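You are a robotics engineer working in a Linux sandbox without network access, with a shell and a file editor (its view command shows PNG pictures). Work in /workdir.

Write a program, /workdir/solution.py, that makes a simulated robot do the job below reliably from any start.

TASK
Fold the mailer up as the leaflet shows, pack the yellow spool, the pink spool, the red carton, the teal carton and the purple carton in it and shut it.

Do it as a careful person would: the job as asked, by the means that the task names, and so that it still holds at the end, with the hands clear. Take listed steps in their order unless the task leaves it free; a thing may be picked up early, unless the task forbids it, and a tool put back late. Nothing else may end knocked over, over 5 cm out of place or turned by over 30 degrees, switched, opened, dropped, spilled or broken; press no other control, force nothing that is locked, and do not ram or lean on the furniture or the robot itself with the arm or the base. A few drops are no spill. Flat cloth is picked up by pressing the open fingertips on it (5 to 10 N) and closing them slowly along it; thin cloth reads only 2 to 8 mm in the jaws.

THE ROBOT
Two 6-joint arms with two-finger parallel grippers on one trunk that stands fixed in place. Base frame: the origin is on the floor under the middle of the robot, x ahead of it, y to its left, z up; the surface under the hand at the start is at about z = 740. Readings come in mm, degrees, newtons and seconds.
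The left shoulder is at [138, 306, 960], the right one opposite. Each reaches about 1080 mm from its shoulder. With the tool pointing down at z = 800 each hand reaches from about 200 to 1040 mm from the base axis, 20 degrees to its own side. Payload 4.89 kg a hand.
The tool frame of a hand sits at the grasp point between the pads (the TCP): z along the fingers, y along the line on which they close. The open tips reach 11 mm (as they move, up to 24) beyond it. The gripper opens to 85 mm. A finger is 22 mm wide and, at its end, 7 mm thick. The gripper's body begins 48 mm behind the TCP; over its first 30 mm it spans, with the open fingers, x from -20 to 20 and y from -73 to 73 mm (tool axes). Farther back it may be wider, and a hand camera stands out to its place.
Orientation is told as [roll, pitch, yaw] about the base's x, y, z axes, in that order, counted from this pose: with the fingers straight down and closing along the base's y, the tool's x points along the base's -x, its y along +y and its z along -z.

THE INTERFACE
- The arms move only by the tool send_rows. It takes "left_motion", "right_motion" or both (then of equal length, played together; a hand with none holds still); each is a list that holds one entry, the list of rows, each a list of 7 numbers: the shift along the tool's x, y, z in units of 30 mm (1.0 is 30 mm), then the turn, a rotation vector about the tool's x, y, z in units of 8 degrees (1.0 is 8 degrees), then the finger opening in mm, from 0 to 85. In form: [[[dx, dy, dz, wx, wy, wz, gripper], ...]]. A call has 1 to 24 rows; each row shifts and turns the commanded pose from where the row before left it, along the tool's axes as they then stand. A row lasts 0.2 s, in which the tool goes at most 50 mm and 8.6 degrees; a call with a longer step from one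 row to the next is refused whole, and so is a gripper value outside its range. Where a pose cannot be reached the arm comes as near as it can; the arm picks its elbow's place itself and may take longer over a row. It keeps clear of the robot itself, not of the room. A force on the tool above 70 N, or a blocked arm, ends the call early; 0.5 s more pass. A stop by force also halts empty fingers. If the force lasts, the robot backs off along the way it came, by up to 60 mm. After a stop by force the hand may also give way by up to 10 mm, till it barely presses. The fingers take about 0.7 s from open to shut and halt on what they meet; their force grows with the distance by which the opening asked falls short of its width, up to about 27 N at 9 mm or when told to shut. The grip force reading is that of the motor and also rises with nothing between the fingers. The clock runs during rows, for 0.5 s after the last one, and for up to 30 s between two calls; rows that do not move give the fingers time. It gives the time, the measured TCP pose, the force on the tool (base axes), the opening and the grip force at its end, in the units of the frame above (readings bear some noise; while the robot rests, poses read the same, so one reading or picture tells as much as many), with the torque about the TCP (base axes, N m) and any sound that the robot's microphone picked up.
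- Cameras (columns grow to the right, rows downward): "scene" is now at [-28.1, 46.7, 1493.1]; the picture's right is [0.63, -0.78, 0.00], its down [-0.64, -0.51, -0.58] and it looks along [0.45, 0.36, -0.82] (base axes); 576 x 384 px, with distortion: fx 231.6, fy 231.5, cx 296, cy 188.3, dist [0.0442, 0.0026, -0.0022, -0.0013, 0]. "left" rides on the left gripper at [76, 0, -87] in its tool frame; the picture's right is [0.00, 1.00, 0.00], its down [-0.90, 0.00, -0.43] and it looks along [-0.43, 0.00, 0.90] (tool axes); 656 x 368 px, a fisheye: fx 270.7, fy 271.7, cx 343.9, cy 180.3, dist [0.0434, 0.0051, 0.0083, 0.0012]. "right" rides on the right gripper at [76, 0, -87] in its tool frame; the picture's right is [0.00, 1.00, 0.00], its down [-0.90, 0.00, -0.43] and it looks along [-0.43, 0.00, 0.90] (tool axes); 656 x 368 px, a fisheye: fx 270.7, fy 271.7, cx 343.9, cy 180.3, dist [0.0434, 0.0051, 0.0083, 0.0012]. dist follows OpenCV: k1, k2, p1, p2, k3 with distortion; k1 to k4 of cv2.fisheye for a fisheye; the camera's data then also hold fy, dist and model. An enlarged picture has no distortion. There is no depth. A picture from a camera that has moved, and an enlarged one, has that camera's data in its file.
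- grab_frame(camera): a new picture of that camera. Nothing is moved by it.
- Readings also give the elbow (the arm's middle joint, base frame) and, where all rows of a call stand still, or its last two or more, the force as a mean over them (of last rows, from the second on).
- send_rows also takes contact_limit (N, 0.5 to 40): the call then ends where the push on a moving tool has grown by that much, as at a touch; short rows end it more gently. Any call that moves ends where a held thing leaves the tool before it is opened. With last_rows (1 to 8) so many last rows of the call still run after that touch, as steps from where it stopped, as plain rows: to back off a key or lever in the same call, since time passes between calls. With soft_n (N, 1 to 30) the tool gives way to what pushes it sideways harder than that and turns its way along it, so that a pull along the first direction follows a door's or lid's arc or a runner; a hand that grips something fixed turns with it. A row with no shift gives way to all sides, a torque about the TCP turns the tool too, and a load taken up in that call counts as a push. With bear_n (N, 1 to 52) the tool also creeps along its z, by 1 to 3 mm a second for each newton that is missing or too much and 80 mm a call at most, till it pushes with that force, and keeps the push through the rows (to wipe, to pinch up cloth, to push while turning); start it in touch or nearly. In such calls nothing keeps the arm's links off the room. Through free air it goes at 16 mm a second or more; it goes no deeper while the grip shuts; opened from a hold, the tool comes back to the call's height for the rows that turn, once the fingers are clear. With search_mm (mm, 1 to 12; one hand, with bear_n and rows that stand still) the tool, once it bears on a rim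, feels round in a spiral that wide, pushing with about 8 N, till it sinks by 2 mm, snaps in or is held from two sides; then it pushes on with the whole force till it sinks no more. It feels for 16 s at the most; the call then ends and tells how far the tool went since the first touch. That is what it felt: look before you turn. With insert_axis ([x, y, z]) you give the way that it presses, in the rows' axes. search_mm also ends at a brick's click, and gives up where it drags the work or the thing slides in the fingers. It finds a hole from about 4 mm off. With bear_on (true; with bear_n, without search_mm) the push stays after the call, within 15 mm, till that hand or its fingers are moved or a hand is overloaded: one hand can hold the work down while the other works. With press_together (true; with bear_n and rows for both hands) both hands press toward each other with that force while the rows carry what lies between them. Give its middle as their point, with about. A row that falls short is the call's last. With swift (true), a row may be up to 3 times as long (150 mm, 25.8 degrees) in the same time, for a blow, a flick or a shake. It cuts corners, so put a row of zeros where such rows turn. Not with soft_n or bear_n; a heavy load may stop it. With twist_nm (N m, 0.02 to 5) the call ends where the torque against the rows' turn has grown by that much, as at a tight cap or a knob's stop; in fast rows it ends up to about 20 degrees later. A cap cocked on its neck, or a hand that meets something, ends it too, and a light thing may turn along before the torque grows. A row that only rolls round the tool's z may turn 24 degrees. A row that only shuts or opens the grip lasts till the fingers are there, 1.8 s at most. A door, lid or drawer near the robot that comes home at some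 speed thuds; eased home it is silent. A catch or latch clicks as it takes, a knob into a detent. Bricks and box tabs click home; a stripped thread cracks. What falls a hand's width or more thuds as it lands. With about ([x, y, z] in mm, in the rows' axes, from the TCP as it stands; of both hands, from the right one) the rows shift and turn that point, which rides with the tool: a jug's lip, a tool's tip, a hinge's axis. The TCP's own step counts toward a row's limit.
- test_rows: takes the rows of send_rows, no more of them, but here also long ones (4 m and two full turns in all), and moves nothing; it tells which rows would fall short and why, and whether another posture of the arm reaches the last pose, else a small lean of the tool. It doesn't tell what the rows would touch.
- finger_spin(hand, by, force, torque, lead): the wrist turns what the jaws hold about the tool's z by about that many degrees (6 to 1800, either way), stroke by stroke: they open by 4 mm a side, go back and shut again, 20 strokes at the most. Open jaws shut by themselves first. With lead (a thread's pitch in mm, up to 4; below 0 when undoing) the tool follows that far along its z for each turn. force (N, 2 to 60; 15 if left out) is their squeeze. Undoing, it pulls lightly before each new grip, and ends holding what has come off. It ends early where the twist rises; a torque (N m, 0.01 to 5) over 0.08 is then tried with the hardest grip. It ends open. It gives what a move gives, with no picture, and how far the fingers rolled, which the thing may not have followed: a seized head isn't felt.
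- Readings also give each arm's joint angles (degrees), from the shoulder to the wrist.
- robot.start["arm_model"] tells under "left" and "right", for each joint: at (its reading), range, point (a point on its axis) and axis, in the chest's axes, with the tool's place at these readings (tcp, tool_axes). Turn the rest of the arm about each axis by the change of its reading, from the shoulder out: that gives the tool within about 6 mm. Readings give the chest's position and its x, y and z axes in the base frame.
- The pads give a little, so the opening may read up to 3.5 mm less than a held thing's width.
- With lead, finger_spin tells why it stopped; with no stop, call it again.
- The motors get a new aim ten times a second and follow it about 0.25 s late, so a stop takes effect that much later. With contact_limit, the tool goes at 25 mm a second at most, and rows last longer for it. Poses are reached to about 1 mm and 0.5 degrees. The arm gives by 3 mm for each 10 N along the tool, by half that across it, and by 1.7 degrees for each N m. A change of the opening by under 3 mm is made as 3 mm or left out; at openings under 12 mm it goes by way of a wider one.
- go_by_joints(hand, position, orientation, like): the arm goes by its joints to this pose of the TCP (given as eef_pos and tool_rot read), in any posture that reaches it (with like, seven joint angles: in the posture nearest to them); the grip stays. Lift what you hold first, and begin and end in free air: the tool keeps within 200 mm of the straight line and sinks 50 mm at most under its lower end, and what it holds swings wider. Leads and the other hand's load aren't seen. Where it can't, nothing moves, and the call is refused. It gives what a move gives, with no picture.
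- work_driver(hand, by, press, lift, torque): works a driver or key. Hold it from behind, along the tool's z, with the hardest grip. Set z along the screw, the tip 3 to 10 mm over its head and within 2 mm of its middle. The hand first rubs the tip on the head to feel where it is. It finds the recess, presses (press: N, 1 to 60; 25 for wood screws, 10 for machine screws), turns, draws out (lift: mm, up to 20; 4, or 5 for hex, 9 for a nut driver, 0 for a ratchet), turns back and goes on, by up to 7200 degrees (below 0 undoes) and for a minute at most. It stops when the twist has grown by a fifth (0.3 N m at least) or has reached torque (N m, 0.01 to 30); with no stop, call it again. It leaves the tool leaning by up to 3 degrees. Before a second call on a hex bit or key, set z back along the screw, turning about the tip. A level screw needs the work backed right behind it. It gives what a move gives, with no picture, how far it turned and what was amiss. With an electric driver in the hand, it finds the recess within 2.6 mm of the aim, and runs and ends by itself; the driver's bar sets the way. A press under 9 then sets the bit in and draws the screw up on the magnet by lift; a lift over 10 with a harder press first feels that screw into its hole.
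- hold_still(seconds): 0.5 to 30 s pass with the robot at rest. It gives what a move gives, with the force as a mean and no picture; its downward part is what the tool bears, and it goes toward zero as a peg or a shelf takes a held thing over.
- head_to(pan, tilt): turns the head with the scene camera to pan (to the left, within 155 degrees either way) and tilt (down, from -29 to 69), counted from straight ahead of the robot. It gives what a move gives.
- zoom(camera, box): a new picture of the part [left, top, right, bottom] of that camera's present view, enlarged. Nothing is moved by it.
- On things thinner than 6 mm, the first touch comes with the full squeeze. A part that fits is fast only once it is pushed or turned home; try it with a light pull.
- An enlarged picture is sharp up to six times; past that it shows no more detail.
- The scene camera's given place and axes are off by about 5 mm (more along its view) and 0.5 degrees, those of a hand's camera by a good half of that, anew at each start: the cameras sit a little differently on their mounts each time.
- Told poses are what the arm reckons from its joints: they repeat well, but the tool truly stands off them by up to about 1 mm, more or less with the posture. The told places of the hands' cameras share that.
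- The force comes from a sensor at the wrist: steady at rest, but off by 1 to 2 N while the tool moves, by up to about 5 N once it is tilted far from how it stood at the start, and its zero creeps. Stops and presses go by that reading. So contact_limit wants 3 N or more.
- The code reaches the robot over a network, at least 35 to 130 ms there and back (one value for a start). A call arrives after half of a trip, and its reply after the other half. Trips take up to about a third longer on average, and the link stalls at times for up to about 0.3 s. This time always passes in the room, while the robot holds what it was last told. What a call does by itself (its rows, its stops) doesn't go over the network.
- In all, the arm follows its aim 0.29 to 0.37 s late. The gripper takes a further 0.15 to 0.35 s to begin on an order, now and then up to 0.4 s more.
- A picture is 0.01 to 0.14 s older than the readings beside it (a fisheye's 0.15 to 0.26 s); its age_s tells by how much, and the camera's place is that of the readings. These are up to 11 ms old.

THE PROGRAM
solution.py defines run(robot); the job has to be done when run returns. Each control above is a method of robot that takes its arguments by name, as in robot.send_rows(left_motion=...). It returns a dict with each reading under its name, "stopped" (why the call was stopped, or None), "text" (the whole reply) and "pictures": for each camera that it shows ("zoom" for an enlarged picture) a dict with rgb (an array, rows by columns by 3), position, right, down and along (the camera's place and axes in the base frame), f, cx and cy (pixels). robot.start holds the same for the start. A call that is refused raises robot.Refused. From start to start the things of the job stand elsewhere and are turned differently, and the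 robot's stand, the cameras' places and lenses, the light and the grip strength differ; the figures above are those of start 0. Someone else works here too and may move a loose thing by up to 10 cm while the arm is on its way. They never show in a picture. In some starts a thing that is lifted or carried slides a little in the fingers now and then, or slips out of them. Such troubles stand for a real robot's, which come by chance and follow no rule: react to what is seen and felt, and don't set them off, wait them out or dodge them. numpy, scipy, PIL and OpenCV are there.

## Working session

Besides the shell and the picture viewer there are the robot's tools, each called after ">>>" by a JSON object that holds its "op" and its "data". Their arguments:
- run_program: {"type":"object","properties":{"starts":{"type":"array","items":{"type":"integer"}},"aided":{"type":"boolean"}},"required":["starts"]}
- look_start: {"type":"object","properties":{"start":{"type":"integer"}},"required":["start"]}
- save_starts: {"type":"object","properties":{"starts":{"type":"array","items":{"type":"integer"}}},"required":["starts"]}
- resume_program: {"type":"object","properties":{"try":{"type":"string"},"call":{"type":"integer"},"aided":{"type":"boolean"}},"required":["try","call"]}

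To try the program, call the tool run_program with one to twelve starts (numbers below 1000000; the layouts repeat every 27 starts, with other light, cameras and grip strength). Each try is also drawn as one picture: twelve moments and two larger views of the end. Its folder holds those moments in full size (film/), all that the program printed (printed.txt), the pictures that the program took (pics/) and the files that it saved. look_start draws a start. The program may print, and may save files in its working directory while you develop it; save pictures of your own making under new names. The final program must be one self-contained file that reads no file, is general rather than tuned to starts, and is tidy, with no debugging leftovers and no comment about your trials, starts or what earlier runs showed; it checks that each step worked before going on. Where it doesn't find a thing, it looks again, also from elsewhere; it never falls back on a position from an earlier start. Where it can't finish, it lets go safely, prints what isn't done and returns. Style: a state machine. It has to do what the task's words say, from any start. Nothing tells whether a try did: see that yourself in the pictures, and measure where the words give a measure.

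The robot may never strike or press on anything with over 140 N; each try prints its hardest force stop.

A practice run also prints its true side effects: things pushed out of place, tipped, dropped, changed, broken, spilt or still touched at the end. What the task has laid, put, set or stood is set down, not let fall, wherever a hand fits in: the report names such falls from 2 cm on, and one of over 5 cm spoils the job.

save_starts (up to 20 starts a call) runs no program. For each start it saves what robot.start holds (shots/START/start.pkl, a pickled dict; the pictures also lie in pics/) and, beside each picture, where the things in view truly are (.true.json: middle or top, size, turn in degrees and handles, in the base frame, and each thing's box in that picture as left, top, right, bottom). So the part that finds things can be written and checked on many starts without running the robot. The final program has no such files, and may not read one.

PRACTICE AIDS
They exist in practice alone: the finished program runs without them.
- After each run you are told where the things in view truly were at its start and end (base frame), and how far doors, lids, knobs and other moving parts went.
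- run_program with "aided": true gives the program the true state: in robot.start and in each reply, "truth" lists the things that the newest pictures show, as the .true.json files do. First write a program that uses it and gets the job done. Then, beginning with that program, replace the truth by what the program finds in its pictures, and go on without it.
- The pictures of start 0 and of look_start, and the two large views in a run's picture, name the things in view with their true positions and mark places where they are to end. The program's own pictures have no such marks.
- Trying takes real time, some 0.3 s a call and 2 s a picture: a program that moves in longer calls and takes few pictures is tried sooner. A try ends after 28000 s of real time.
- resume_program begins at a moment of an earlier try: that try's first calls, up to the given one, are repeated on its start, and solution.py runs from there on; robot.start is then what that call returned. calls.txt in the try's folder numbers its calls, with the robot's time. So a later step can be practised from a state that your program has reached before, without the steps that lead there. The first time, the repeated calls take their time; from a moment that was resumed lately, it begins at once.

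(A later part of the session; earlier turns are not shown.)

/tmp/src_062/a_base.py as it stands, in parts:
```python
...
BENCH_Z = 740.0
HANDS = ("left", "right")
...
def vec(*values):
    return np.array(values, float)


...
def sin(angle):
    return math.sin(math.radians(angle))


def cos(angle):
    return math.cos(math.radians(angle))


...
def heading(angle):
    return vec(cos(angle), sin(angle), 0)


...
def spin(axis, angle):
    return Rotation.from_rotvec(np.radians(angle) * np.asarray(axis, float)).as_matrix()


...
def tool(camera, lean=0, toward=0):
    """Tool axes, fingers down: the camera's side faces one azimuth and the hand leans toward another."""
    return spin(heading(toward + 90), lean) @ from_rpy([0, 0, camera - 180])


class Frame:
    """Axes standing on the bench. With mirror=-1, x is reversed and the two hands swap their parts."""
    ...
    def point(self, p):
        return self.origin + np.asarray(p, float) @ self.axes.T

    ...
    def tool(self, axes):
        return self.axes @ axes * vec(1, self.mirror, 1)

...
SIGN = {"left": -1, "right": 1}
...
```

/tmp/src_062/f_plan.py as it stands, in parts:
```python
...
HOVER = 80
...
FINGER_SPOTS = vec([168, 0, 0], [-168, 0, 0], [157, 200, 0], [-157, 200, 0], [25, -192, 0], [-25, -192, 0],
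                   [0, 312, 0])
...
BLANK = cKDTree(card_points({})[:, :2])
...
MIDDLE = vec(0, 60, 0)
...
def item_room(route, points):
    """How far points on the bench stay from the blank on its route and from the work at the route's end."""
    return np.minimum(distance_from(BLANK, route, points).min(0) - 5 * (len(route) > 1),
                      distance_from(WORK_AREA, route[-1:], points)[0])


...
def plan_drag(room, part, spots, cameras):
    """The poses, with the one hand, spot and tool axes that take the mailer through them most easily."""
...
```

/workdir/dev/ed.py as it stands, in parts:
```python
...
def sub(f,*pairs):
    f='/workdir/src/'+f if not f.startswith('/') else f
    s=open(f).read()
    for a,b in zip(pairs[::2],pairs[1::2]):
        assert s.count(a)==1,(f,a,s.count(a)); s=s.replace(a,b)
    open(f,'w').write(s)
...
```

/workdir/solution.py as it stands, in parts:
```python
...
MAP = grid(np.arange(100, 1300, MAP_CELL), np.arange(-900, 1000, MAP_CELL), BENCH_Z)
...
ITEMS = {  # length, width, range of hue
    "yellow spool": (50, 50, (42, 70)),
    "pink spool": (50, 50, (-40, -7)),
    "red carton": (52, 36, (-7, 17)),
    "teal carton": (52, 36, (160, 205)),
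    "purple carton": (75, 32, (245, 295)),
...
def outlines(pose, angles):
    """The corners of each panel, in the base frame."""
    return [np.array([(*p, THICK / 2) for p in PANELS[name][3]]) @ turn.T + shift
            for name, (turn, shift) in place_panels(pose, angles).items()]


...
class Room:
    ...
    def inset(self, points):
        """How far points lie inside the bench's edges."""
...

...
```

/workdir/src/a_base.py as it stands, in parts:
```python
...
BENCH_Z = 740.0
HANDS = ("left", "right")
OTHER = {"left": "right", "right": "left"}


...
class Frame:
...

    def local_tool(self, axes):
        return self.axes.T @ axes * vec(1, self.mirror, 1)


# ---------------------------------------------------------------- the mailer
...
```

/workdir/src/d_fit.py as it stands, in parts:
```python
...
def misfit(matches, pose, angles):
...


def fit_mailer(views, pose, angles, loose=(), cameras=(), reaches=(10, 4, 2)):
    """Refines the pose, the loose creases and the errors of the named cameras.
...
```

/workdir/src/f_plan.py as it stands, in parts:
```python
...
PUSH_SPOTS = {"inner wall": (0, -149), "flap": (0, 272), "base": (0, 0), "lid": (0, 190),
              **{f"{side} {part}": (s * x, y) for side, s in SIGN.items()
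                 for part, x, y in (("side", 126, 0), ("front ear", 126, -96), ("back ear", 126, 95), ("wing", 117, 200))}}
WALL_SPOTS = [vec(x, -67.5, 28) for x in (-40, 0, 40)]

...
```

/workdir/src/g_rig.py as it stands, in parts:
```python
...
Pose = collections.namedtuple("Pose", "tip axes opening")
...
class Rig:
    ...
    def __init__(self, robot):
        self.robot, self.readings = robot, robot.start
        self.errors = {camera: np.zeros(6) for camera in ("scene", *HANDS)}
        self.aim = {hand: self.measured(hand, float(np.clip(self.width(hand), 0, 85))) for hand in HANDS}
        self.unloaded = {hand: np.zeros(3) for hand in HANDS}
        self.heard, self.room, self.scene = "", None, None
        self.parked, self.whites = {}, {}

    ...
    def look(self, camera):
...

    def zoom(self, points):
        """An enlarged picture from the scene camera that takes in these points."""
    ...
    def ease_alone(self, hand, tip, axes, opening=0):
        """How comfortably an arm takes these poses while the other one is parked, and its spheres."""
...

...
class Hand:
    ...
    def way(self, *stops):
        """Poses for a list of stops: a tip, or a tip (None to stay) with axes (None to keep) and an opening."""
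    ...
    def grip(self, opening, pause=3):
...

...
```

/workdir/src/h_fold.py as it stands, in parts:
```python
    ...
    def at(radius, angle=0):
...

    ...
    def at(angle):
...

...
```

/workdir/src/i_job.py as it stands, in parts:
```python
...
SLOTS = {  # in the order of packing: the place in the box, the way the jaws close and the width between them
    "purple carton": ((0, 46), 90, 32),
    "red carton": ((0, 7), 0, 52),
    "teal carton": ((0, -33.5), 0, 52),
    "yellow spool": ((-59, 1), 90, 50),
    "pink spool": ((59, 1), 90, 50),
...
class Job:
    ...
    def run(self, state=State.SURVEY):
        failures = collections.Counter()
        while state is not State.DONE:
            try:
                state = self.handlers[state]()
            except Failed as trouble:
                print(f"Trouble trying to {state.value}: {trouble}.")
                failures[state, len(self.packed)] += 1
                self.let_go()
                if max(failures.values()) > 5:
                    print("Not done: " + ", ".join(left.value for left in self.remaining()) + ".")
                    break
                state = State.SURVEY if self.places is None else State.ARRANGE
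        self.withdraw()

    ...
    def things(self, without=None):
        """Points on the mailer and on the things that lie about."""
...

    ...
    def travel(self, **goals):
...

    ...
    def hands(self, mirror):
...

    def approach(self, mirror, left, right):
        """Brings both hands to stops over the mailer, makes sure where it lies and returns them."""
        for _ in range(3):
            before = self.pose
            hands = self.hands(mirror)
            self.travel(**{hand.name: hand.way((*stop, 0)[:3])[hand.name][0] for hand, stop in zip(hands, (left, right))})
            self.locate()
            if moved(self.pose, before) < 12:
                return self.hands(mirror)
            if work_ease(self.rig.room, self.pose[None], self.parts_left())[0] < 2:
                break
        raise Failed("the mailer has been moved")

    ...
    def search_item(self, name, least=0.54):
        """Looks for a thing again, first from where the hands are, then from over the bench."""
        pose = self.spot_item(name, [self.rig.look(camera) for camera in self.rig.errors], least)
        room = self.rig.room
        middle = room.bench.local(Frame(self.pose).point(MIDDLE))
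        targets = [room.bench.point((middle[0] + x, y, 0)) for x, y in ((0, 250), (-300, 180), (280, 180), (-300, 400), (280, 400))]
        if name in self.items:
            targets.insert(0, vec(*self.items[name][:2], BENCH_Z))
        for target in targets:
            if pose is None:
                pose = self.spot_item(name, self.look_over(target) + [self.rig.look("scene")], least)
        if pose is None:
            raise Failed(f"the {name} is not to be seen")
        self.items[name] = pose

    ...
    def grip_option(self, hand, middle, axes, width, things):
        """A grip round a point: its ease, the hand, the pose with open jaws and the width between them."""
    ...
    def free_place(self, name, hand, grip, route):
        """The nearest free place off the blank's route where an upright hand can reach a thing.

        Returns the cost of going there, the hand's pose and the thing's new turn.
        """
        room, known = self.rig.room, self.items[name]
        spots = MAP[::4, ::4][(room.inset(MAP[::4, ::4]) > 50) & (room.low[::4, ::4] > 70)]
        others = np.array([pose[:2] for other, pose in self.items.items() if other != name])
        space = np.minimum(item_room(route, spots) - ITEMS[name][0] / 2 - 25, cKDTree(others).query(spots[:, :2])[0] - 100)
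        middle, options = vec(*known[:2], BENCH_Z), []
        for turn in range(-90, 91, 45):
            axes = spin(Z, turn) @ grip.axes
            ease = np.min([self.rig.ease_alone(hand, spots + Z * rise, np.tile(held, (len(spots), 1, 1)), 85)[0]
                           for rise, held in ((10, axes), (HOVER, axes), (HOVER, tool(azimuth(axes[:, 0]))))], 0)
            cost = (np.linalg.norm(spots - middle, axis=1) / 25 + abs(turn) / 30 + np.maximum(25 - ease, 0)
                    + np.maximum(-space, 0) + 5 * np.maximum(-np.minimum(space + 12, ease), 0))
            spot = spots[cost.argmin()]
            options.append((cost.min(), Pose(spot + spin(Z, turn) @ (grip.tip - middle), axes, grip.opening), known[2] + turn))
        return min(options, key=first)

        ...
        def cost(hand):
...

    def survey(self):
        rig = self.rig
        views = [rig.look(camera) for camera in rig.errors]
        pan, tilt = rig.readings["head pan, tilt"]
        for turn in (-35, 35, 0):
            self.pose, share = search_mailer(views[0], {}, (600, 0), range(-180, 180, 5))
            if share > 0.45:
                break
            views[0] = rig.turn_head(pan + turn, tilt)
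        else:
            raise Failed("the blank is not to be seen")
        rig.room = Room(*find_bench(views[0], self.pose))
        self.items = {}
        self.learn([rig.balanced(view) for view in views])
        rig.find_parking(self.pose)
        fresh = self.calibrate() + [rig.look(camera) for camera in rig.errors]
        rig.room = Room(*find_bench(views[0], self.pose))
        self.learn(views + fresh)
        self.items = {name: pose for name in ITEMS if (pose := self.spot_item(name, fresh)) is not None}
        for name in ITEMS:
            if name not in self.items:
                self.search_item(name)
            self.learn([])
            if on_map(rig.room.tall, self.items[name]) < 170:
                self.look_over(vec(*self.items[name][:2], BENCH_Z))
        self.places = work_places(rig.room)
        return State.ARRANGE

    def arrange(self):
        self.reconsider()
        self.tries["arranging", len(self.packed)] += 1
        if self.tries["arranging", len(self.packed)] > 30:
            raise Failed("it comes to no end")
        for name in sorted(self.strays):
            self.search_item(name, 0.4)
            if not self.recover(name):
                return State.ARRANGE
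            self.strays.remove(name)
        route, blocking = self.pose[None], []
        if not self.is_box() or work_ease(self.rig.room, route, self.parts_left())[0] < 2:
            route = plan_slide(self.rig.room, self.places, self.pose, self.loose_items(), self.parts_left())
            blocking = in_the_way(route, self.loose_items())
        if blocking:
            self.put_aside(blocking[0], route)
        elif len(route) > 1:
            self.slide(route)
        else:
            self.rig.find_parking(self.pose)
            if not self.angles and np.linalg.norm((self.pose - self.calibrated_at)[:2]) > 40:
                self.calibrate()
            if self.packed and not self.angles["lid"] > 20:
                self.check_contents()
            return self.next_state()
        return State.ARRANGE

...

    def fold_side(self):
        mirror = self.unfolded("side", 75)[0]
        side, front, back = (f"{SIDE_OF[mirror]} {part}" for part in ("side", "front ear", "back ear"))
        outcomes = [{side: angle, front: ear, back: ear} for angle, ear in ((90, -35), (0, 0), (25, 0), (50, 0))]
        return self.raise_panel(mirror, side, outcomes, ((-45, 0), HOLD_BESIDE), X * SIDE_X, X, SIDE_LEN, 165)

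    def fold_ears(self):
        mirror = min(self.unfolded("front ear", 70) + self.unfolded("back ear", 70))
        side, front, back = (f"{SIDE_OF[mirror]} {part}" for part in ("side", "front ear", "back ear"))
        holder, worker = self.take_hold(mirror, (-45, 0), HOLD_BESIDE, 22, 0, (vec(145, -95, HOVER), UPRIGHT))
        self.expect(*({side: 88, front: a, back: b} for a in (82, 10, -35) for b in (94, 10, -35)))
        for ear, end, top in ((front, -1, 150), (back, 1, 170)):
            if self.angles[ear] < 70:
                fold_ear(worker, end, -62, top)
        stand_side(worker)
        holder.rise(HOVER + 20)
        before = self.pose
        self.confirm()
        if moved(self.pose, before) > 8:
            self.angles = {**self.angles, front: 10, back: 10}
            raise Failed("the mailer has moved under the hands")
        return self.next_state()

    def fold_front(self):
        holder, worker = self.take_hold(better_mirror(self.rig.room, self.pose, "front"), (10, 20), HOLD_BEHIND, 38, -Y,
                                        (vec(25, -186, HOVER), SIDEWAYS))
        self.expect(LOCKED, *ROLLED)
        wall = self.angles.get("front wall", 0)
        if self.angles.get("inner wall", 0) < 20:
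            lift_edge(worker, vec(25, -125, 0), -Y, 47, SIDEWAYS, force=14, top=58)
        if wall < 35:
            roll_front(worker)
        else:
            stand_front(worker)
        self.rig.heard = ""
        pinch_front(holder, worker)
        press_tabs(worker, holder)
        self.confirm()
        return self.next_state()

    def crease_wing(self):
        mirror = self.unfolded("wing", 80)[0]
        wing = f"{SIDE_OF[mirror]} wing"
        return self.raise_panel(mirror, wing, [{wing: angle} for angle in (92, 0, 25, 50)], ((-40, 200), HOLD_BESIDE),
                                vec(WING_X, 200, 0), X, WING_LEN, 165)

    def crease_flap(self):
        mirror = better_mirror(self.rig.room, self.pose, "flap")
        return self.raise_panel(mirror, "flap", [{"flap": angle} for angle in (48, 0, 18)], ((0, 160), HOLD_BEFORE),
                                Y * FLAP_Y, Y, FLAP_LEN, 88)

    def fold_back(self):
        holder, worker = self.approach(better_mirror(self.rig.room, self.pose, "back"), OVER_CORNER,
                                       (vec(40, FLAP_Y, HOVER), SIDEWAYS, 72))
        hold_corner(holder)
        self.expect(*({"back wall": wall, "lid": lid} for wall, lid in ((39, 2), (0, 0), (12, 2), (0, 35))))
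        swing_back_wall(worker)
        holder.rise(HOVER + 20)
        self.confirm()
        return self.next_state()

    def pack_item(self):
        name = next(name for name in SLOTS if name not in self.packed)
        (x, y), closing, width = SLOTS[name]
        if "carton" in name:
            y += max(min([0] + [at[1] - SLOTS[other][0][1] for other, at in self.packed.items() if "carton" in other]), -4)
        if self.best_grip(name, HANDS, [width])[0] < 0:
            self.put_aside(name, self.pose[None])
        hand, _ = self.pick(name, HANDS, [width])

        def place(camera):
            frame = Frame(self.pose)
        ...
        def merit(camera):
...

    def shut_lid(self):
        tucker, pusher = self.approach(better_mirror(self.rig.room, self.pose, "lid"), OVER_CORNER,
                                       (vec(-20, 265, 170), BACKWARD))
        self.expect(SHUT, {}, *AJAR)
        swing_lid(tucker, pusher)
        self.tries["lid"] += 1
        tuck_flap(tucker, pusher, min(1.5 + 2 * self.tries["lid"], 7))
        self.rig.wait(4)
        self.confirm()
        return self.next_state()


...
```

```bash
cd /workdir && cat src/h_fold.py
```

```text
# ---------------------------------------------------------------- working the card with the fingers

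PAD = 6.5
BACK_PROFILE = [0, 7, 10, 38, 45, 90], [PAD, PAD, 12, 12, 30, 60]  # the shut fingers' half width over their tip
EDGE_PROFILE = [0, 38, 42, 62, 66, 104, 108], [11, 11, 13, 13, 20, 20, 54]


def outer_face(*panels):
    """The outer face of panels (length, crease angle) in a row, as (out, up) from the first crease, 1 mm apart."""
    start, angle, points = vec(0, THICK / 2), 0, []
    for length, crease in panels:
        angle += crease
        along = heading(angle)[:2]
        points.append(start + heading(angle - 90)[:2] * THICK / 2
                      + np.linspace(0, length, int(length) + 1)[:, None] * along)
        start = start + length * along
    return np.concatenate(points)


def beside(face, height, profile=BACK_PROFILE):
    """How far out upright fingers with their tip at a height stand when they touch a face."""
    face = face[face[:, 1] >= min(height, face[:, 1].max()) - 0.5]
    return (face[:, 0] + np.interp(face[:, 1] - height, *profile)).max()


def hold(hand, point, axes, force, against=0):
    """Presses the shut fingers on the flat card, with a force that leans a little against the work."""
    touch = vec(*point, THICK - min(axes[2] @ (x, y, 0) for x in (-9, 9) for y in (-6, 6)))
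    push = (against * 0.15 - Z) * force
    hand.go((touch + Z * 5, axes))
    hand.go(touch, touch + 0.17 * push + 0.15 * axes[:, 2] * (axes[:, 2] @ push), step=2, pause=1, insist=1)
    if hand.force()[2] < 0.25 * force:
        raise Failed("the hand does not bear on the card")


def hold_corner(hand):
    """Presses on the top of the front wall, at its left end."""
    hand.go((vec(-93.5, -69, 62), HOLD_CORNER))
    hand.go(vec(-93, -68.5, 48.5), step=5, pause=2)
    if hand.force()[2] < 3:
        raise Failed("the hand does not bear on the front wall")


def lift_edge(hand, crease, out, length, axes, force, top):
    """Catches a flat panel's edge with the fingertip and lifts it along its arc."""
    def at(radius, angle=0):
        return crease + out * (PAD + radius * cos(angle)) + Z * (radius * sin(angle) - 2)

    for _ in range(3):
        hand.go((at(length + 8) + Z * 40, axes), at(length + 5) + Z * 12,
                *(at(length + 4) + Z * rise for rise in (6, 4, 3, 2, 1, 0)), step=30, pause=1, insist=1)
        radius = length - force / 3.5
        while radius > length - 12:
            hand.go(at(radius), step=2, pause=1, insist=3)
            push = hand.force() @ out
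            if push > 0.85 * force:
                break
            radius -= np.clip((force - push) / 2.7, 0.8, 2.5)
        if radius > length - 12:
            hand.go(*(at(radius, angle) for angle in np.linspace(0, top, 9)[1:]), pause=3, insist=1)
            if np.linalg.norm(hand.force()) > 0.4 * force:
                hand.go(at(radius, top + 4), at(radius, top + 8), pause=2, insist=1)
                hand.go(hand.aim() + out * 12)
                return
        hand.go(hand.tip() + Z * 25)
        force += 1.5


def fold_panel(hand, crease, out, length, axes, top, seconds):
    """Gets the fingers behind a raised panel and folds it over to an angle for a while."""
    def at(angle):
        height = max(1, length * sin(angle) - 16) if angle < 90 else max(6, (length - 13) * sin(angle) + 1.5 - 1.5 * cos(angle))
        return crease + out * (beside(outer_face((length, angle)), height) - 0.7) + Z * height

    behind = crease + out * (length + 15)
    hand.go((behind + Z * min(hand.aim()[2], 30), axes), behind + Z * 12, step=25)
    hand.go(behind + Z, *(at(angle) for angle in np.linspace(14, top, (top - 14) // 8)), step=12, pause=1, insist=1)
    hand.rig.wait(seconds)
    hand.go(*(at(top - back) + Z * 8 for back in (20, 40, 60)), step=15)
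    hand.rise(HOVER)


def fold_ear(hand, end, start, top):
    """Sweeps the ear at one end (-1 front, 1 back) of the standing right side inward."""
    def at(angle):
        along, normal = vec(-sin(angle), end * cos(angle), 0), vec(cos(angle), end * sin(angle), 0)
        return vec(SIDE_X, end * EAR_Y, 13) + along * 40 + normal * (1.5 + 11 * abs(normal[1]) + 12 * abs(normal[0]))

    hand.go((at(start) + Z * 55, UPRIGHT), at(start))
    hand.go(*(at(angle) for angle in np.linspace(start + 15, top, 13)), step=25, pause=1)
    hand.rig.wait(3)
    hand.go(*(at(top - back) for back in (20, 40, 60, 78)), at(top - 78) + Z * 52, at(top - 78) + (50, 0, 60), step=22)


def stand_side(hand):
    """Pushes the right side upright again after its ears have been folded."""
    def at(angle):
        return vec(SIDE_X + beside(outer_face((SIDE_LEN, angle)), 32), 0, 32)

    hand.go((at(60) + Z * 35, UPRIGHT), at(60), at(76))
    hand.go(at(97), step=4, pause=2, contact_limit=5)
    hand.go(at(70), at(70) + Z * 50)


def roll_front(hand):
    """Gets under the curled inner wall, stands the front wall up and rolls it over. The hand stays on the roll."""
    crease, out = vec(25, -WALL_Y, 0), -Y

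    def behind(wall, curl):
        face = outer_face((WALL_LEN, wall), (TOP_LEN, curl * 0.4), (INNER_LEN, curl * 0.6))
        height = max(0.5, face[-17, 1] if wall + curl > 90 else face[-1, 1] - 18)
        return crease + out * beside(face, height) + Z * height

    def over(curl):
        reach, height = outer_face((WALL_LEN, 88), (TOP_LEN, curl * 0.5), (INNER_LEN, curl * 0.5))[-18]
        return crease + out * reach + Z * (height + PAD * abs(sin(88 + curl) / cos(88 + curl)) + 1.5)

    start = crease + out * (WALL_LEN + TOP_LEN + INNER_LEN + 13)
    hand.go(start + Z * 25, start + Z * 4, start + Z * 0.5, step=15, pause=1, insist=1)
    hand.go(*(behind(*angles) for angles in ((0, 20), (0, 35), (0, 48), (10, 52), (20, 52), (30, 50))),
            *((behind(wall, 48), tool(0, (wall - 30) / 4, 0)) for wall in (40, 50, 60, 70, 80, 88)),
            step=15, pause=1, insist=2)
    hand.go(*(over(curl) for curl in (60, 75, 90, 100, 110)), step=8, pause=1)
    if hand.force()[2] < 3:
        raise Failed("the inner wall is not under the finger")


def stand_front(hand):
    """Pushes a front wall that is already rolled upright again. The hand stays on its top."""
    def behind(wall, height):
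        face = outer_face((WALL_LEN, wall), (TOP_LEN, 30))
        return vec(25, -WALL_Y - beside(face, height), height)

    hand.go((vec(25, -140, 18), SIDEWAYS))
    hand.go(*(behind(wall, 0.45 * wall) for wall in range(40, 91, 10)), (vec(25, -78, 44), tool(0, 14, 0)),
            step=10, pause=1)
    hand.go(vec(25, -77, 51), vec(25, -73, 53), vec(25, -69, 52), step=3, pause=1, insist=1)
    if np.linalg.norm(hand.force()) < 2:
        raise Failed("the front wall is not under the finger")


def pinch_front(hand, other):
    """Straddles the rolled front wall and squeezes the inner wall against the ears. The hand keeps its grip."""
    def closed():
        for _ in range(2):
            if hand.rig.width(hand.name) > 11:
                hand.rig.wait(1.5)
        return hand.rig.width(hand.name) <= 11

    hand.go(vec(5, 25, 30), (vec(-50, 30, 100), tool(150, 25, 140)), (vec(-65, -30, 100), STRADDLE, 40),
            vec(-60, -61, 75), pause=2)
    hand.go(vec(-60, -61, 42), step=6, pause=1, insist=2)
    hand.go((vec(-60, -59, 28), None, 32), (vec(-60, -61, 18), None, 26), step=4, pause=1, insist=2)
    other.go(other.aim() + Z * 25, vec(25, -66, 70), insist=2)
    hand.go(vec(-60, -62, 11), (vec(-60, -67, 11), None, 14), step=5, pause=2, insist=2)
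    hand.go((vec(-60, -68, 11), None, 3), pause=4, insist=2)
    if not closed():
        other.go((vec(25, -64, 70), None, 36), pause=2, insist=2)
        other.go(vec(25, -64, 11), (vec(25, -67, 11), None, 20), step=12, pause=1, insist=2)
        other.go((vec(25, -68, 11), None, 3), pause=5, insist=2)
        closed()
        other.grip(36)
        other.go(vec(25, -66, 70), (None, None, 0), pause=4, insist=2)


def press_tabs(hand, pincher):
    """Presses on the wall's top, beside the pinching hand, till the tabs click into their slots."""
    rig, pinch = hand.rig, pincher.tip()
    ridge = vec(25, pinch[1] + 0.5, 0)
    hand.go(ridge + Z * 59)
    for height in range(51, 32, -3):
        rig.play({**hand.way(ridge + Z * height), **pincher.way(pinch - Z * 3)}, step=2, pause=2, insist=2)
        if hand.force()[2] > (22 if "click" in rig.heard else 45):
            break
    pincher.grip(13)
    if "click" not in rig.heard:
        hand.go(hand.tip() - Z * 3, step=4, insist=2)
        pincher.grip(3, pause=8)
        hand.go(hand.tip() - Z * 10, step=3, pause=3, insist=2)
    pincher.grip(40)
    pincher.rise(HOVER + 10)
    hand.rise(HOVER)
    if "click" not in rig.heard:
        raise Failed("the tabs do not click home")


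def swing_back_wall(hand):
    """Takes the lid by its flap and swings it up, under a light pull, so that the back wall's crease gives."""
    def at(angle):
        lean = 0.45 * angle
        return (vec(40, WALL_Y, 1.5) + vec(0, cos(angle), sin(angle)) * 182 + vec(0, -sin(lean), cos(lean)) * 8.5,
                tool(0, lean, -90))

    hand.go((vec(40, FLAP_Y, 10), SIDEWAYS), pause=1)
    hand.grip(0, pause=4)
    hand.go(*(at(angle) for angle in (5, 10, 15, 20, 30, 40, 50, 60, 70, 80, 88, 94)), step=25, pause=1)
    hand.rig.wait(3)
    hand.go(*(at(angle) for angle in (80, 70, 60, 50, 45)), step=25)
    hand.grip(50)
    tip, axes = at(45)
    hand.go(tip - axes[:, 2] * 50)


def drag_item(hand, top, goal):
    """Drags a thing in the box to a place, under a fingertip that bears lightly on its top."""
    hand.go(top + Z * 12, pause=1)
    hand.go(top - Z * 8, step=3, contact_limit=4)
    hand.go(vec(*goal, hand.aim()[2]), step=3, pause=2, bear_n=5)
    hand.rig.aim[hand.name] = hand.rig.measured(hand.name, 0)
    hand.rise(HOVER)


def swing_lid(holder, pusher):
    """One hand holds the box while the other pushes the lid over from behind and lets it stand ajar."""
    def on_lid(wall, lid, along=55):
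        face = outer_face((WALL_LEN, wall), (134, lid))[49:]
        height = face[along, 1] if wall + lid > 90 else face[-1, 1] - (134 - along)
        reach = beside(face[along:] if wall + lid > 90 else face, height, EDGE_PROFILE)
        return vec(-20, WALL_Y + reach, height)

    hold_corner(holder)
    pusher.go((vec(-20, 260, 55), BACKWARD))
    pusher.go(*(on_lid(*place) for place in (
        (28, 0, 98), (35, 0, 98), (45, 0, 96), (55, 0, 93), (65, 3, 88), (75, 6, 82), (83, 8, 76), (90, 8, 70),
        (90, 18, 65), (90, 28, 62), (90, 36, 58), (90, 43), (90, 50), (90, 57), (90, 64))), step=15, pause=1)
    pusher.go(vec(-20, 60, 100), vec(-20, 110, 115), step=20)


def tuck_flap(tucker, pusher, deeper):
    """One hand sits astride the lid's crease and lowers the lid; the other tucks the flap in behind the front wall."""
    def astride(lid, off=0):
        axes, opening = tool(0, 100.5 - lid, 90), 62
        back_fingertip = vec(-20, WALL_Y + 2, 39)
        middle = back_fingertip - axes[:, 1] * np.sign(axes[1, 1]) * opening / 2
        return middle + axes[:, 2] * (TIP[2] - tip_depth(opening) - off), axes, opening

    def on_flap(lid, slope, down):
        return (vec(-20, WALL_Y - LID_LEN * sin(lid), 49.5 + LID_LEN * cos(lid)) - vec(0, cos(slope), sin(slope)) * down
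                + vec(0, -sin(slope), cos(slope)) * 1.5 - TUCK[:, 1] * np.sign(TUCK[1, 1]) * PAD)

    pusher.go(astride(58, 75), astride(58, 30), pause=1)
    pusher.go(astride(58), astride(62), step=8, pause=1, insist=2)
    tip = tucker.tip()
    tucker.go(tip + (-1, 0, 3), tip + (-10, -5, 8), step=8)
    tucker.go(vec(-110, -125, 80), step=20)
    pusher.go(astride(69.5), insist=1)
    tucker.go((vec(-60, -120, 105), TUCK), vec(-20, -104, 113), on_flap(60, 15, 33), step=25)
    tucker.go(*(on_flap(*place) for place in ((64, 26, 32), (66, 36, 32), (68, 47, 31), (68, 60, 30), (68, 72, 28.5),
                                              (68, 85, 27))), step=6, pause=1)
    for way, lid in ((on_flap(72, 88, 27), 73), (on_flap(75, 90, 25), 77), (on_flap(75, 90, 25) - Y * 12, 82)):
        tucker.rig.play({**tucker.way(way + Y * deeper), **pusher.way(astride(lid))}, step=4, pause=2, insist=1)
    tucker.go(vec(-30, -130, 90))
    if pusher.force()[2] < 14:
        pusher.go(astride(86), astride(89.5), step=4, pause=2, insist=1)
    caught = pusher.force()[2] > 14
    pusher.go(astride(80, 20), astride(70, 75), insist=1)
    if caught:
        raise Failed("the flap or a wing catches on a wall")
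```

```bash
cd /workdir && grep -n '.\{121,\}' src/*.py
```

```text
src/d_fit.py:95:    return pose, angles, (abs(misfit(matches, pose, angles)) < 0.75 * reaches[-1]).sum() / sum(count for _, count in found)
src/f_plan.py:29:WORK_AREA = cKDTree(np.concatenate([BLANK.data] + [FINGER_SPOTS[:, :2] + heading(a)[:2] * 15 for a in range(0, 360, 60)]))
src/f_plan.py:34:                 for part, x, y in (("side", 126, 0), ("front ear", 126, -96), ("back ear", 126, 95), ("wing", 117, 200))}}
src/f_plan.py:144:        for turn, bulge in itertools.product([turns[i]] + [turns[i] - 360 * np.sign(turns[i])] * int(abs(turns[i]) > 110),
src/f_plan.py:178:    return plan_drag(room, (route[0] + middles * (1, 1, 0))[:max(2, len(route) // 2)], [MIDDLE / 2], range(-180, 180, 45))
src/g_rig.py:32:    return [Pose(a.tip + (b.tip - a.tip) * t, a.axes @ spin(turn, t), b.opening) for t in np.linspace(0, 1, count + 1)[1:]]
src/g_rig.py:130:        """The lowest way from one pose to another that clears the things on the bench, its ease and the arm's spheres."""
src/g_rig.py:160:            worst = min(worst, gaps.min() - min(gaps[0], gaps[-1] if goals is stages[-1] else 8, 8) + 8, gaps.min() + 30)
src/g_rig.py:227:            self.parked[hand] = Pose(tips[(np.minimum(ease, 30) + away / 10 - abs(tips[:, 1]) / 100).argmax()], tool(180), 0)
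src/h_fold.py:74:        height = max(1, length * sin(angle) - 16) if angle < 90 else max(6, (length - 13) * sin(angle) + 1.5 - 1.5 * cos(angle))
src/i_job.py:160:            self.travel(**{hand.name: hand.way((*stop, 0)[:3])[hand.name][0] for hand, stop in zip(hands, (left, right))})
src/i_job.py:183:        return [self.rig.zoom(np.concatenate(outlines(self.pose, self.angles)))] + [self.rig.look(hand) for hand in near]
src/i_job.py:238:                self.pose, _, share = fit_mailer(views, self.pose, {}, cameras=list(self.rig.errors), reaches=(20, 10, 4, 2))
src/i_job.py:246:        allowed = (self.rig.room.inset(MAP) > -10) & (np.linalg.norm(MAP - Frame(self.pose).point(MIDDLE), axis=-1) < 640)
src/i_job.py:268:        targets = [room.bench.point((middle[0] + x, y, 0)) for x, y in ((0, 250), (-300, 180), (280, 180), (-300, 400), (280, 400))]
src/i_job.py:286:        ease, balls = self.rig.ease_alone(hand, tip + np.outer((8, 45, HOVER), Z), np.tile(axes, (3, 1, 1)), grip.opening)
src/i_job.py:335:        """Lowers the open jaws from a height round a thing, grips it and lifts it a little. Returns whether it is held."""
src/i_job.py:410:        space = np.minimum(item_room(route, spots) - ITEMS[name][0] / 2 - 25, cKDTree(others).query(spots[:, :2])[0] - 100)
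src/i_job.py:419:            options.append((cost.min(), Pose(spot + spin(Z, turn) @ (grip.tip - middle), axes, grip.opening), known[2] + turn))
src/i_job.py:479:        laid = self.grip_option(hand, vec(*middle[:2], BENCH_Z + 9), tool(camera, lean, camera), width, self.things())[2]
src/i_job.py:658:            y += max(min([0] + [at[1] - SLOTS[other][0][1] for other, at in self.packed.items() if "carton" in other]), -4)
```

```bash
cd /workdir/dev && rm -rf /tmp/src_063 && cp -r ../src /tmp/src_063 && cat > p1.py <<'E'
from ed import *
sub('a_base.py','''
    def local_tool(self, axes):
        return self.axes.T @ axes * vec(1, self.mirror, 1)
''','')
sub('d_fit.py','''    return pose, angles, (abs(misfit(matches, pose, angles)) < 0.75 * reaches[-1]).sum() / sum(count for _, count in found)
''','''    on_edge = abs(misfit(matches, pose, angles)) < 0.75 * reaches[-1]
    return pose, angles, on_edge.sum() / sum(count for _, count in found)
''')
sub('f_plan.py','''WORK_AREA = cKDTree(np.concatenate([BLANK.data] + [FINGER_SPOTS[:, :2] + heading(a)[:2] * 15 for a in range(0, 360, 60)]))
''','''WORK_AREA = cKDTree(np.vstack([BLANK.data] + [(FINGER_SPOTS + heading(a) * 15)[:, :2] for a in range(0, 360, 60)]))
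''','''              **{f"{side} {part}": (s * x, y) for side, s in SIGN.items()
                 for part, x, y in (("side", 126, 0), ("front ear", 126, -96), ("back ear", 126, 95), ("wing", 117, 200))}}
''','''              **{f"{side} {part}": (s * x, y) for side, s in SIGN.items() for part, x, y in (
                  ("side", 126, 0), ("front ear", 126, -96), ("back ear", 126, 95), ("wing", 117, 200))}}
BULGES = (0, 0, 0), (70, 0, 0), (0, -60, 0), (70, -60, 0), (140, -40, 0)
''','''        for turn, bulge in itertools.product([turns[i]] + [turns[i] - 360 * np.sign(turns[i])] * int(abs(turns[i]) > 110),
                                             [(0, 0, 0), (70, 0, 0), (0, -60, 0), (70, -60, 0), (140, -40, 0)]):
''','''        other_way = [turns[i] - 360 * np.sign(turns[i])] if abs(turns[i]) > 110 else []
        for turn, bulge in itertools.product([turns[i]] + other_way, BULGES):
''','''    return plan_drag(room, (route[0] + middles * (1, 1, 0))[:max(2, len(route) // 2)], [MIDDLE / 2], range(-180, 180, 45))
''','''    unturned = route[0] + middles * (1, 1, 0)
    return plan_drag(room, unturned[:max(2, len(route) // 2)], [MIDDLE / 2], range(-180, 180, 45))
''')
sub('g_rig.py','''    return [Pose(a.tip + (b.tip - a.tip) * t, a.axes @ spin(turn, t), b.opening) for t in np.linspace(0, 1, count + 1)[1:]]
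''','''    return [Pose(a.tip + (b.tip - a.tip) * t, a.axes @ spin(turn, t), b.opening)
            for t in np.linspace(0, 1, count + 1)[1:]]
''','"""The lowest way from one pose to another that clears the things on the bench, its ease and the arm\'s spheres."""',
'"""The lowest way between two poses that clears the things on the bench, its ease and the arm\'s spheres."""',
'''            worst = min(worst, gaps.min() - min(gaps[0], gaps[-1] if goals is stages[-1] else 8, 8) + 8, gaps.min() + 30)
''','''            unavoidable = min(gaps[0], gaps[-1] if goals is stages[-1] else 8, 8)
            worst = min(worst, gaps.min() - unavoidable + 8, gaps.min() + 30)
''','''            self.parked[hand] = Pose(tips[(np.minimum(ease, 30) + away / 10 - abs(tips[:, 1]) / 100).argmax()], tool(180), 0)
''','''            merit = np.minimum(ease, 30) + away / 10 - abs(tips[:, 1]) / 100
            self.parked[hand] = Pose(tips[merit.argmax()], tool(180), 0)
''')
sub('h_fold.py','''        height = max(1, length * sin(angle) - 16) if angle < 90 else max(6, (length - 13) * sin(angle) + 1.5 - 1.5 * cos(angle))
''','''        if angle < 90:
            height = max(1, length * sin(angle) - 16)
        else:
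            height = max(6, (length - 13) * sin(angle) + 1.5 - 1.5 * cos(angle))
''')
sub('i_job.py','''            hands = self.hands(mirror)
            self.travel(**{hand.name: hand.way((*stop, 0)[:3])[hand.name][0] for hand, stop in zip(hands, (left, right))})
''','''            stops = zip(self.hands(mirror), (left, right))
            self.travel(**{hand.name: hand.way((*stop, 0)[:3])[hand.name][0] for hand, stop in stops})
''','''        return [self.rig.zoom(np.concatenate(outlines(self.pose, self.angles)))] + [self.rig.look(hand) for hand in near]
''','''        return [self.rig.zoom(np.vstack(outlines(self.pose, self.angles)))] + [self.rig.look(hand) for hand in near]
''','''                self.pose, _, share = fit_mailer(views, self.pose, {}, cameras=list(self.rig.errors), reaches=(20, 10, 4, 2))
''','''                self.pose, _, share = fit_mailer(views, self.pose, {}, cameras=CAMERAS, reaches=(20, 10, 4, 2))
''','''        allowed = (self.rig.room.inset(MAP) > -10) & (np.linalg.norm(MAP - Frame(self.pose).point(MIDDLE), axis=-1) < 640)
''','''        distance = np.linalg.norm(MAP - Frame(self.pose).point(MIDDLE), axis=-1)
        allowed = (self.rig.room.inset(MAP) > -10) & (distance < 640)
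''','''        targets = [room.bench.point((middle[0] + x, y, 0)) for x, y in ((0, 250), (-300, 180), (280, 180), (-300, 400), (280, 400))]
''','''        targets = [room.bench.point((middle[0] + x, y, 0))
                   for x, y in ((0, 250), (-300, 180), (280, 180), (-300, 400), (280, 400))]
''','''        ease, balls = self.rig.ease_alone(hand, tip + np.outer((8, 45, HOVER), Z), np.tile(axes, (3, 1, 1)), grip.opening)
''','''        tips = tip + np.outer((8, 45, HOVER), Z)
        ease, balls = self.rig.ease_alone(hand, tips, np.tile(axes, (3, 1, 1)), grip.opening)
''','"""Lowers the open jaws from a height round a thing, grips it and lifts it a little. Returns whether it is held."""',
'"""Lowers the open jaws round a thing, grips it and lifts it a little. Returns whether it is held."""',
'''        space = np.minimum(item_room(route, spots) - ITEMS[name][0] / 2 - 25, cKDTree(others).query(spots[:, :2])[0] - 100)
''','''        space = np.minimum(item_room(route, spots) - ITEMS[name][0] / 2 - 25,
                           cKDTree(others).query(spots[:, :2])[0] - 100)
''','''            spot = spots[cost.argmin()]
            options.append((cost.min(), Pose(spot + spin(Z, turn) @ (grip.tip - middle), axes, grip.opening), known[2] + turn))
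''','''            tip = spots[cost.argmin()] + spin(Z, turn) @ (grip.tip - middle)
            options.append((cost.min(), Pose(tip, axes, grip.opening), known[2] + turn))
''','''        laid = self.grip_option(hand, vec(*middle[:2], BENCH_Z + 9), tool(camera, lean, camera), width, self.things())[2]
''','''        lying = vec(*middle[:2], BENCH_Z + 9)
        laid = self.grip_option(hand, lying, tool(camera, lean, camera), width, self.things())[2]
''','''            y += max(min([0] + [at[1] - SLOTS[other][0][1] for other, at in self.packed.items() if "carton" in other]), -4)
''','''            offsets = [at[1] - SLOTS[other][0][1] for other, at in self.packed.items() if "carton" in other]
            y += np.clip(min(offsets, default=0), -4, 0)
''','''            except Failed as trouble:
''','''            except (Failed, ValueError) as trouble:
''','for camera in self.rig.errors], least)','for camera in CAMERAS], least)',
'''        views = [rig.look(camera) for camera in rig.errors]
''','''        views = [rig.look(camera) for camera in CAMERAS]
''','[rig.look(camera) for camera in rig.errors]','[rig.look(camera) for camera in CAMERAS]',
'''    def survey(self):
''','''    def survey(self):
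        """Finds the blank, the bench, the obstacles and the five things."""
''','''    def arrange(self):
''','''    def arrange(self):
        """Takes one step toward a clear working place: recovers a stray, moves a thing aside or slides the mailer."""
''','''    def fold_side(self):
''','''    def fold_side(self):
        """Folds one side well past upright, so that it springs back to upright."""
''','''    def fold_ears(self):
''','''    def fold_ears(self):
        """Folds in the two ears of one side."""
''','''    def fold_front(self):
''','''    def fold_front(self):
        """Rolls the front wall over the ears and presses its tabs into their slots."""
''','''    def crease_wing(self):
''','''    def crease_wing(self):
        """Folds in one wing while the bench still backs the lid."""
''','''    def crease_flap(self):
''','''    def crease_flap(self):
        """Folds the flap only so far that it stays springy and holds the shut lid."""
''','''    def fold_back(self):
''','''    def fold_back(self):
        """Raises the back wall, which then leaves the lid standing open."""
''','''    def pack_item(self):
''','''    def pack_item(self):
        """Sets the next thing down in its slot."""
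''','''    def shut_lid(self):
''','''    def shut_lid(self):
        """Shuts the lid with its wings and its flap inside the walls."""
''')
sub('a_base.py','''HANDS = ("left", "right")
''','''HANDS = ("left", "right")
CAMERAS = ("scene", *HANDS)
''')
sub('g_rig.py','for camera in ("scene", *HANDS)}','for camera in CAMERAS}')
E
python3 p1.py && ./cat > /dev/null; python3 lint.py; cat build; cd .. && dev/build dev/log.py && python3 -c "import solution" && rm -f log.txt; wc -l solution.py
```

```text
long lines 0
#!/bin/bash
# build [files...]: solution.py = sources (+ dev files)
cd /workdir; dev/cat; cat dev/S.py "$@" > solution.py; python3 -m py_compile solution.py; python3 -m pyflakes dev/S.py 2>/dev/null; wc -l solution.py; date +%T
2284 solution.py
01:29:54
2284 solution.py
```

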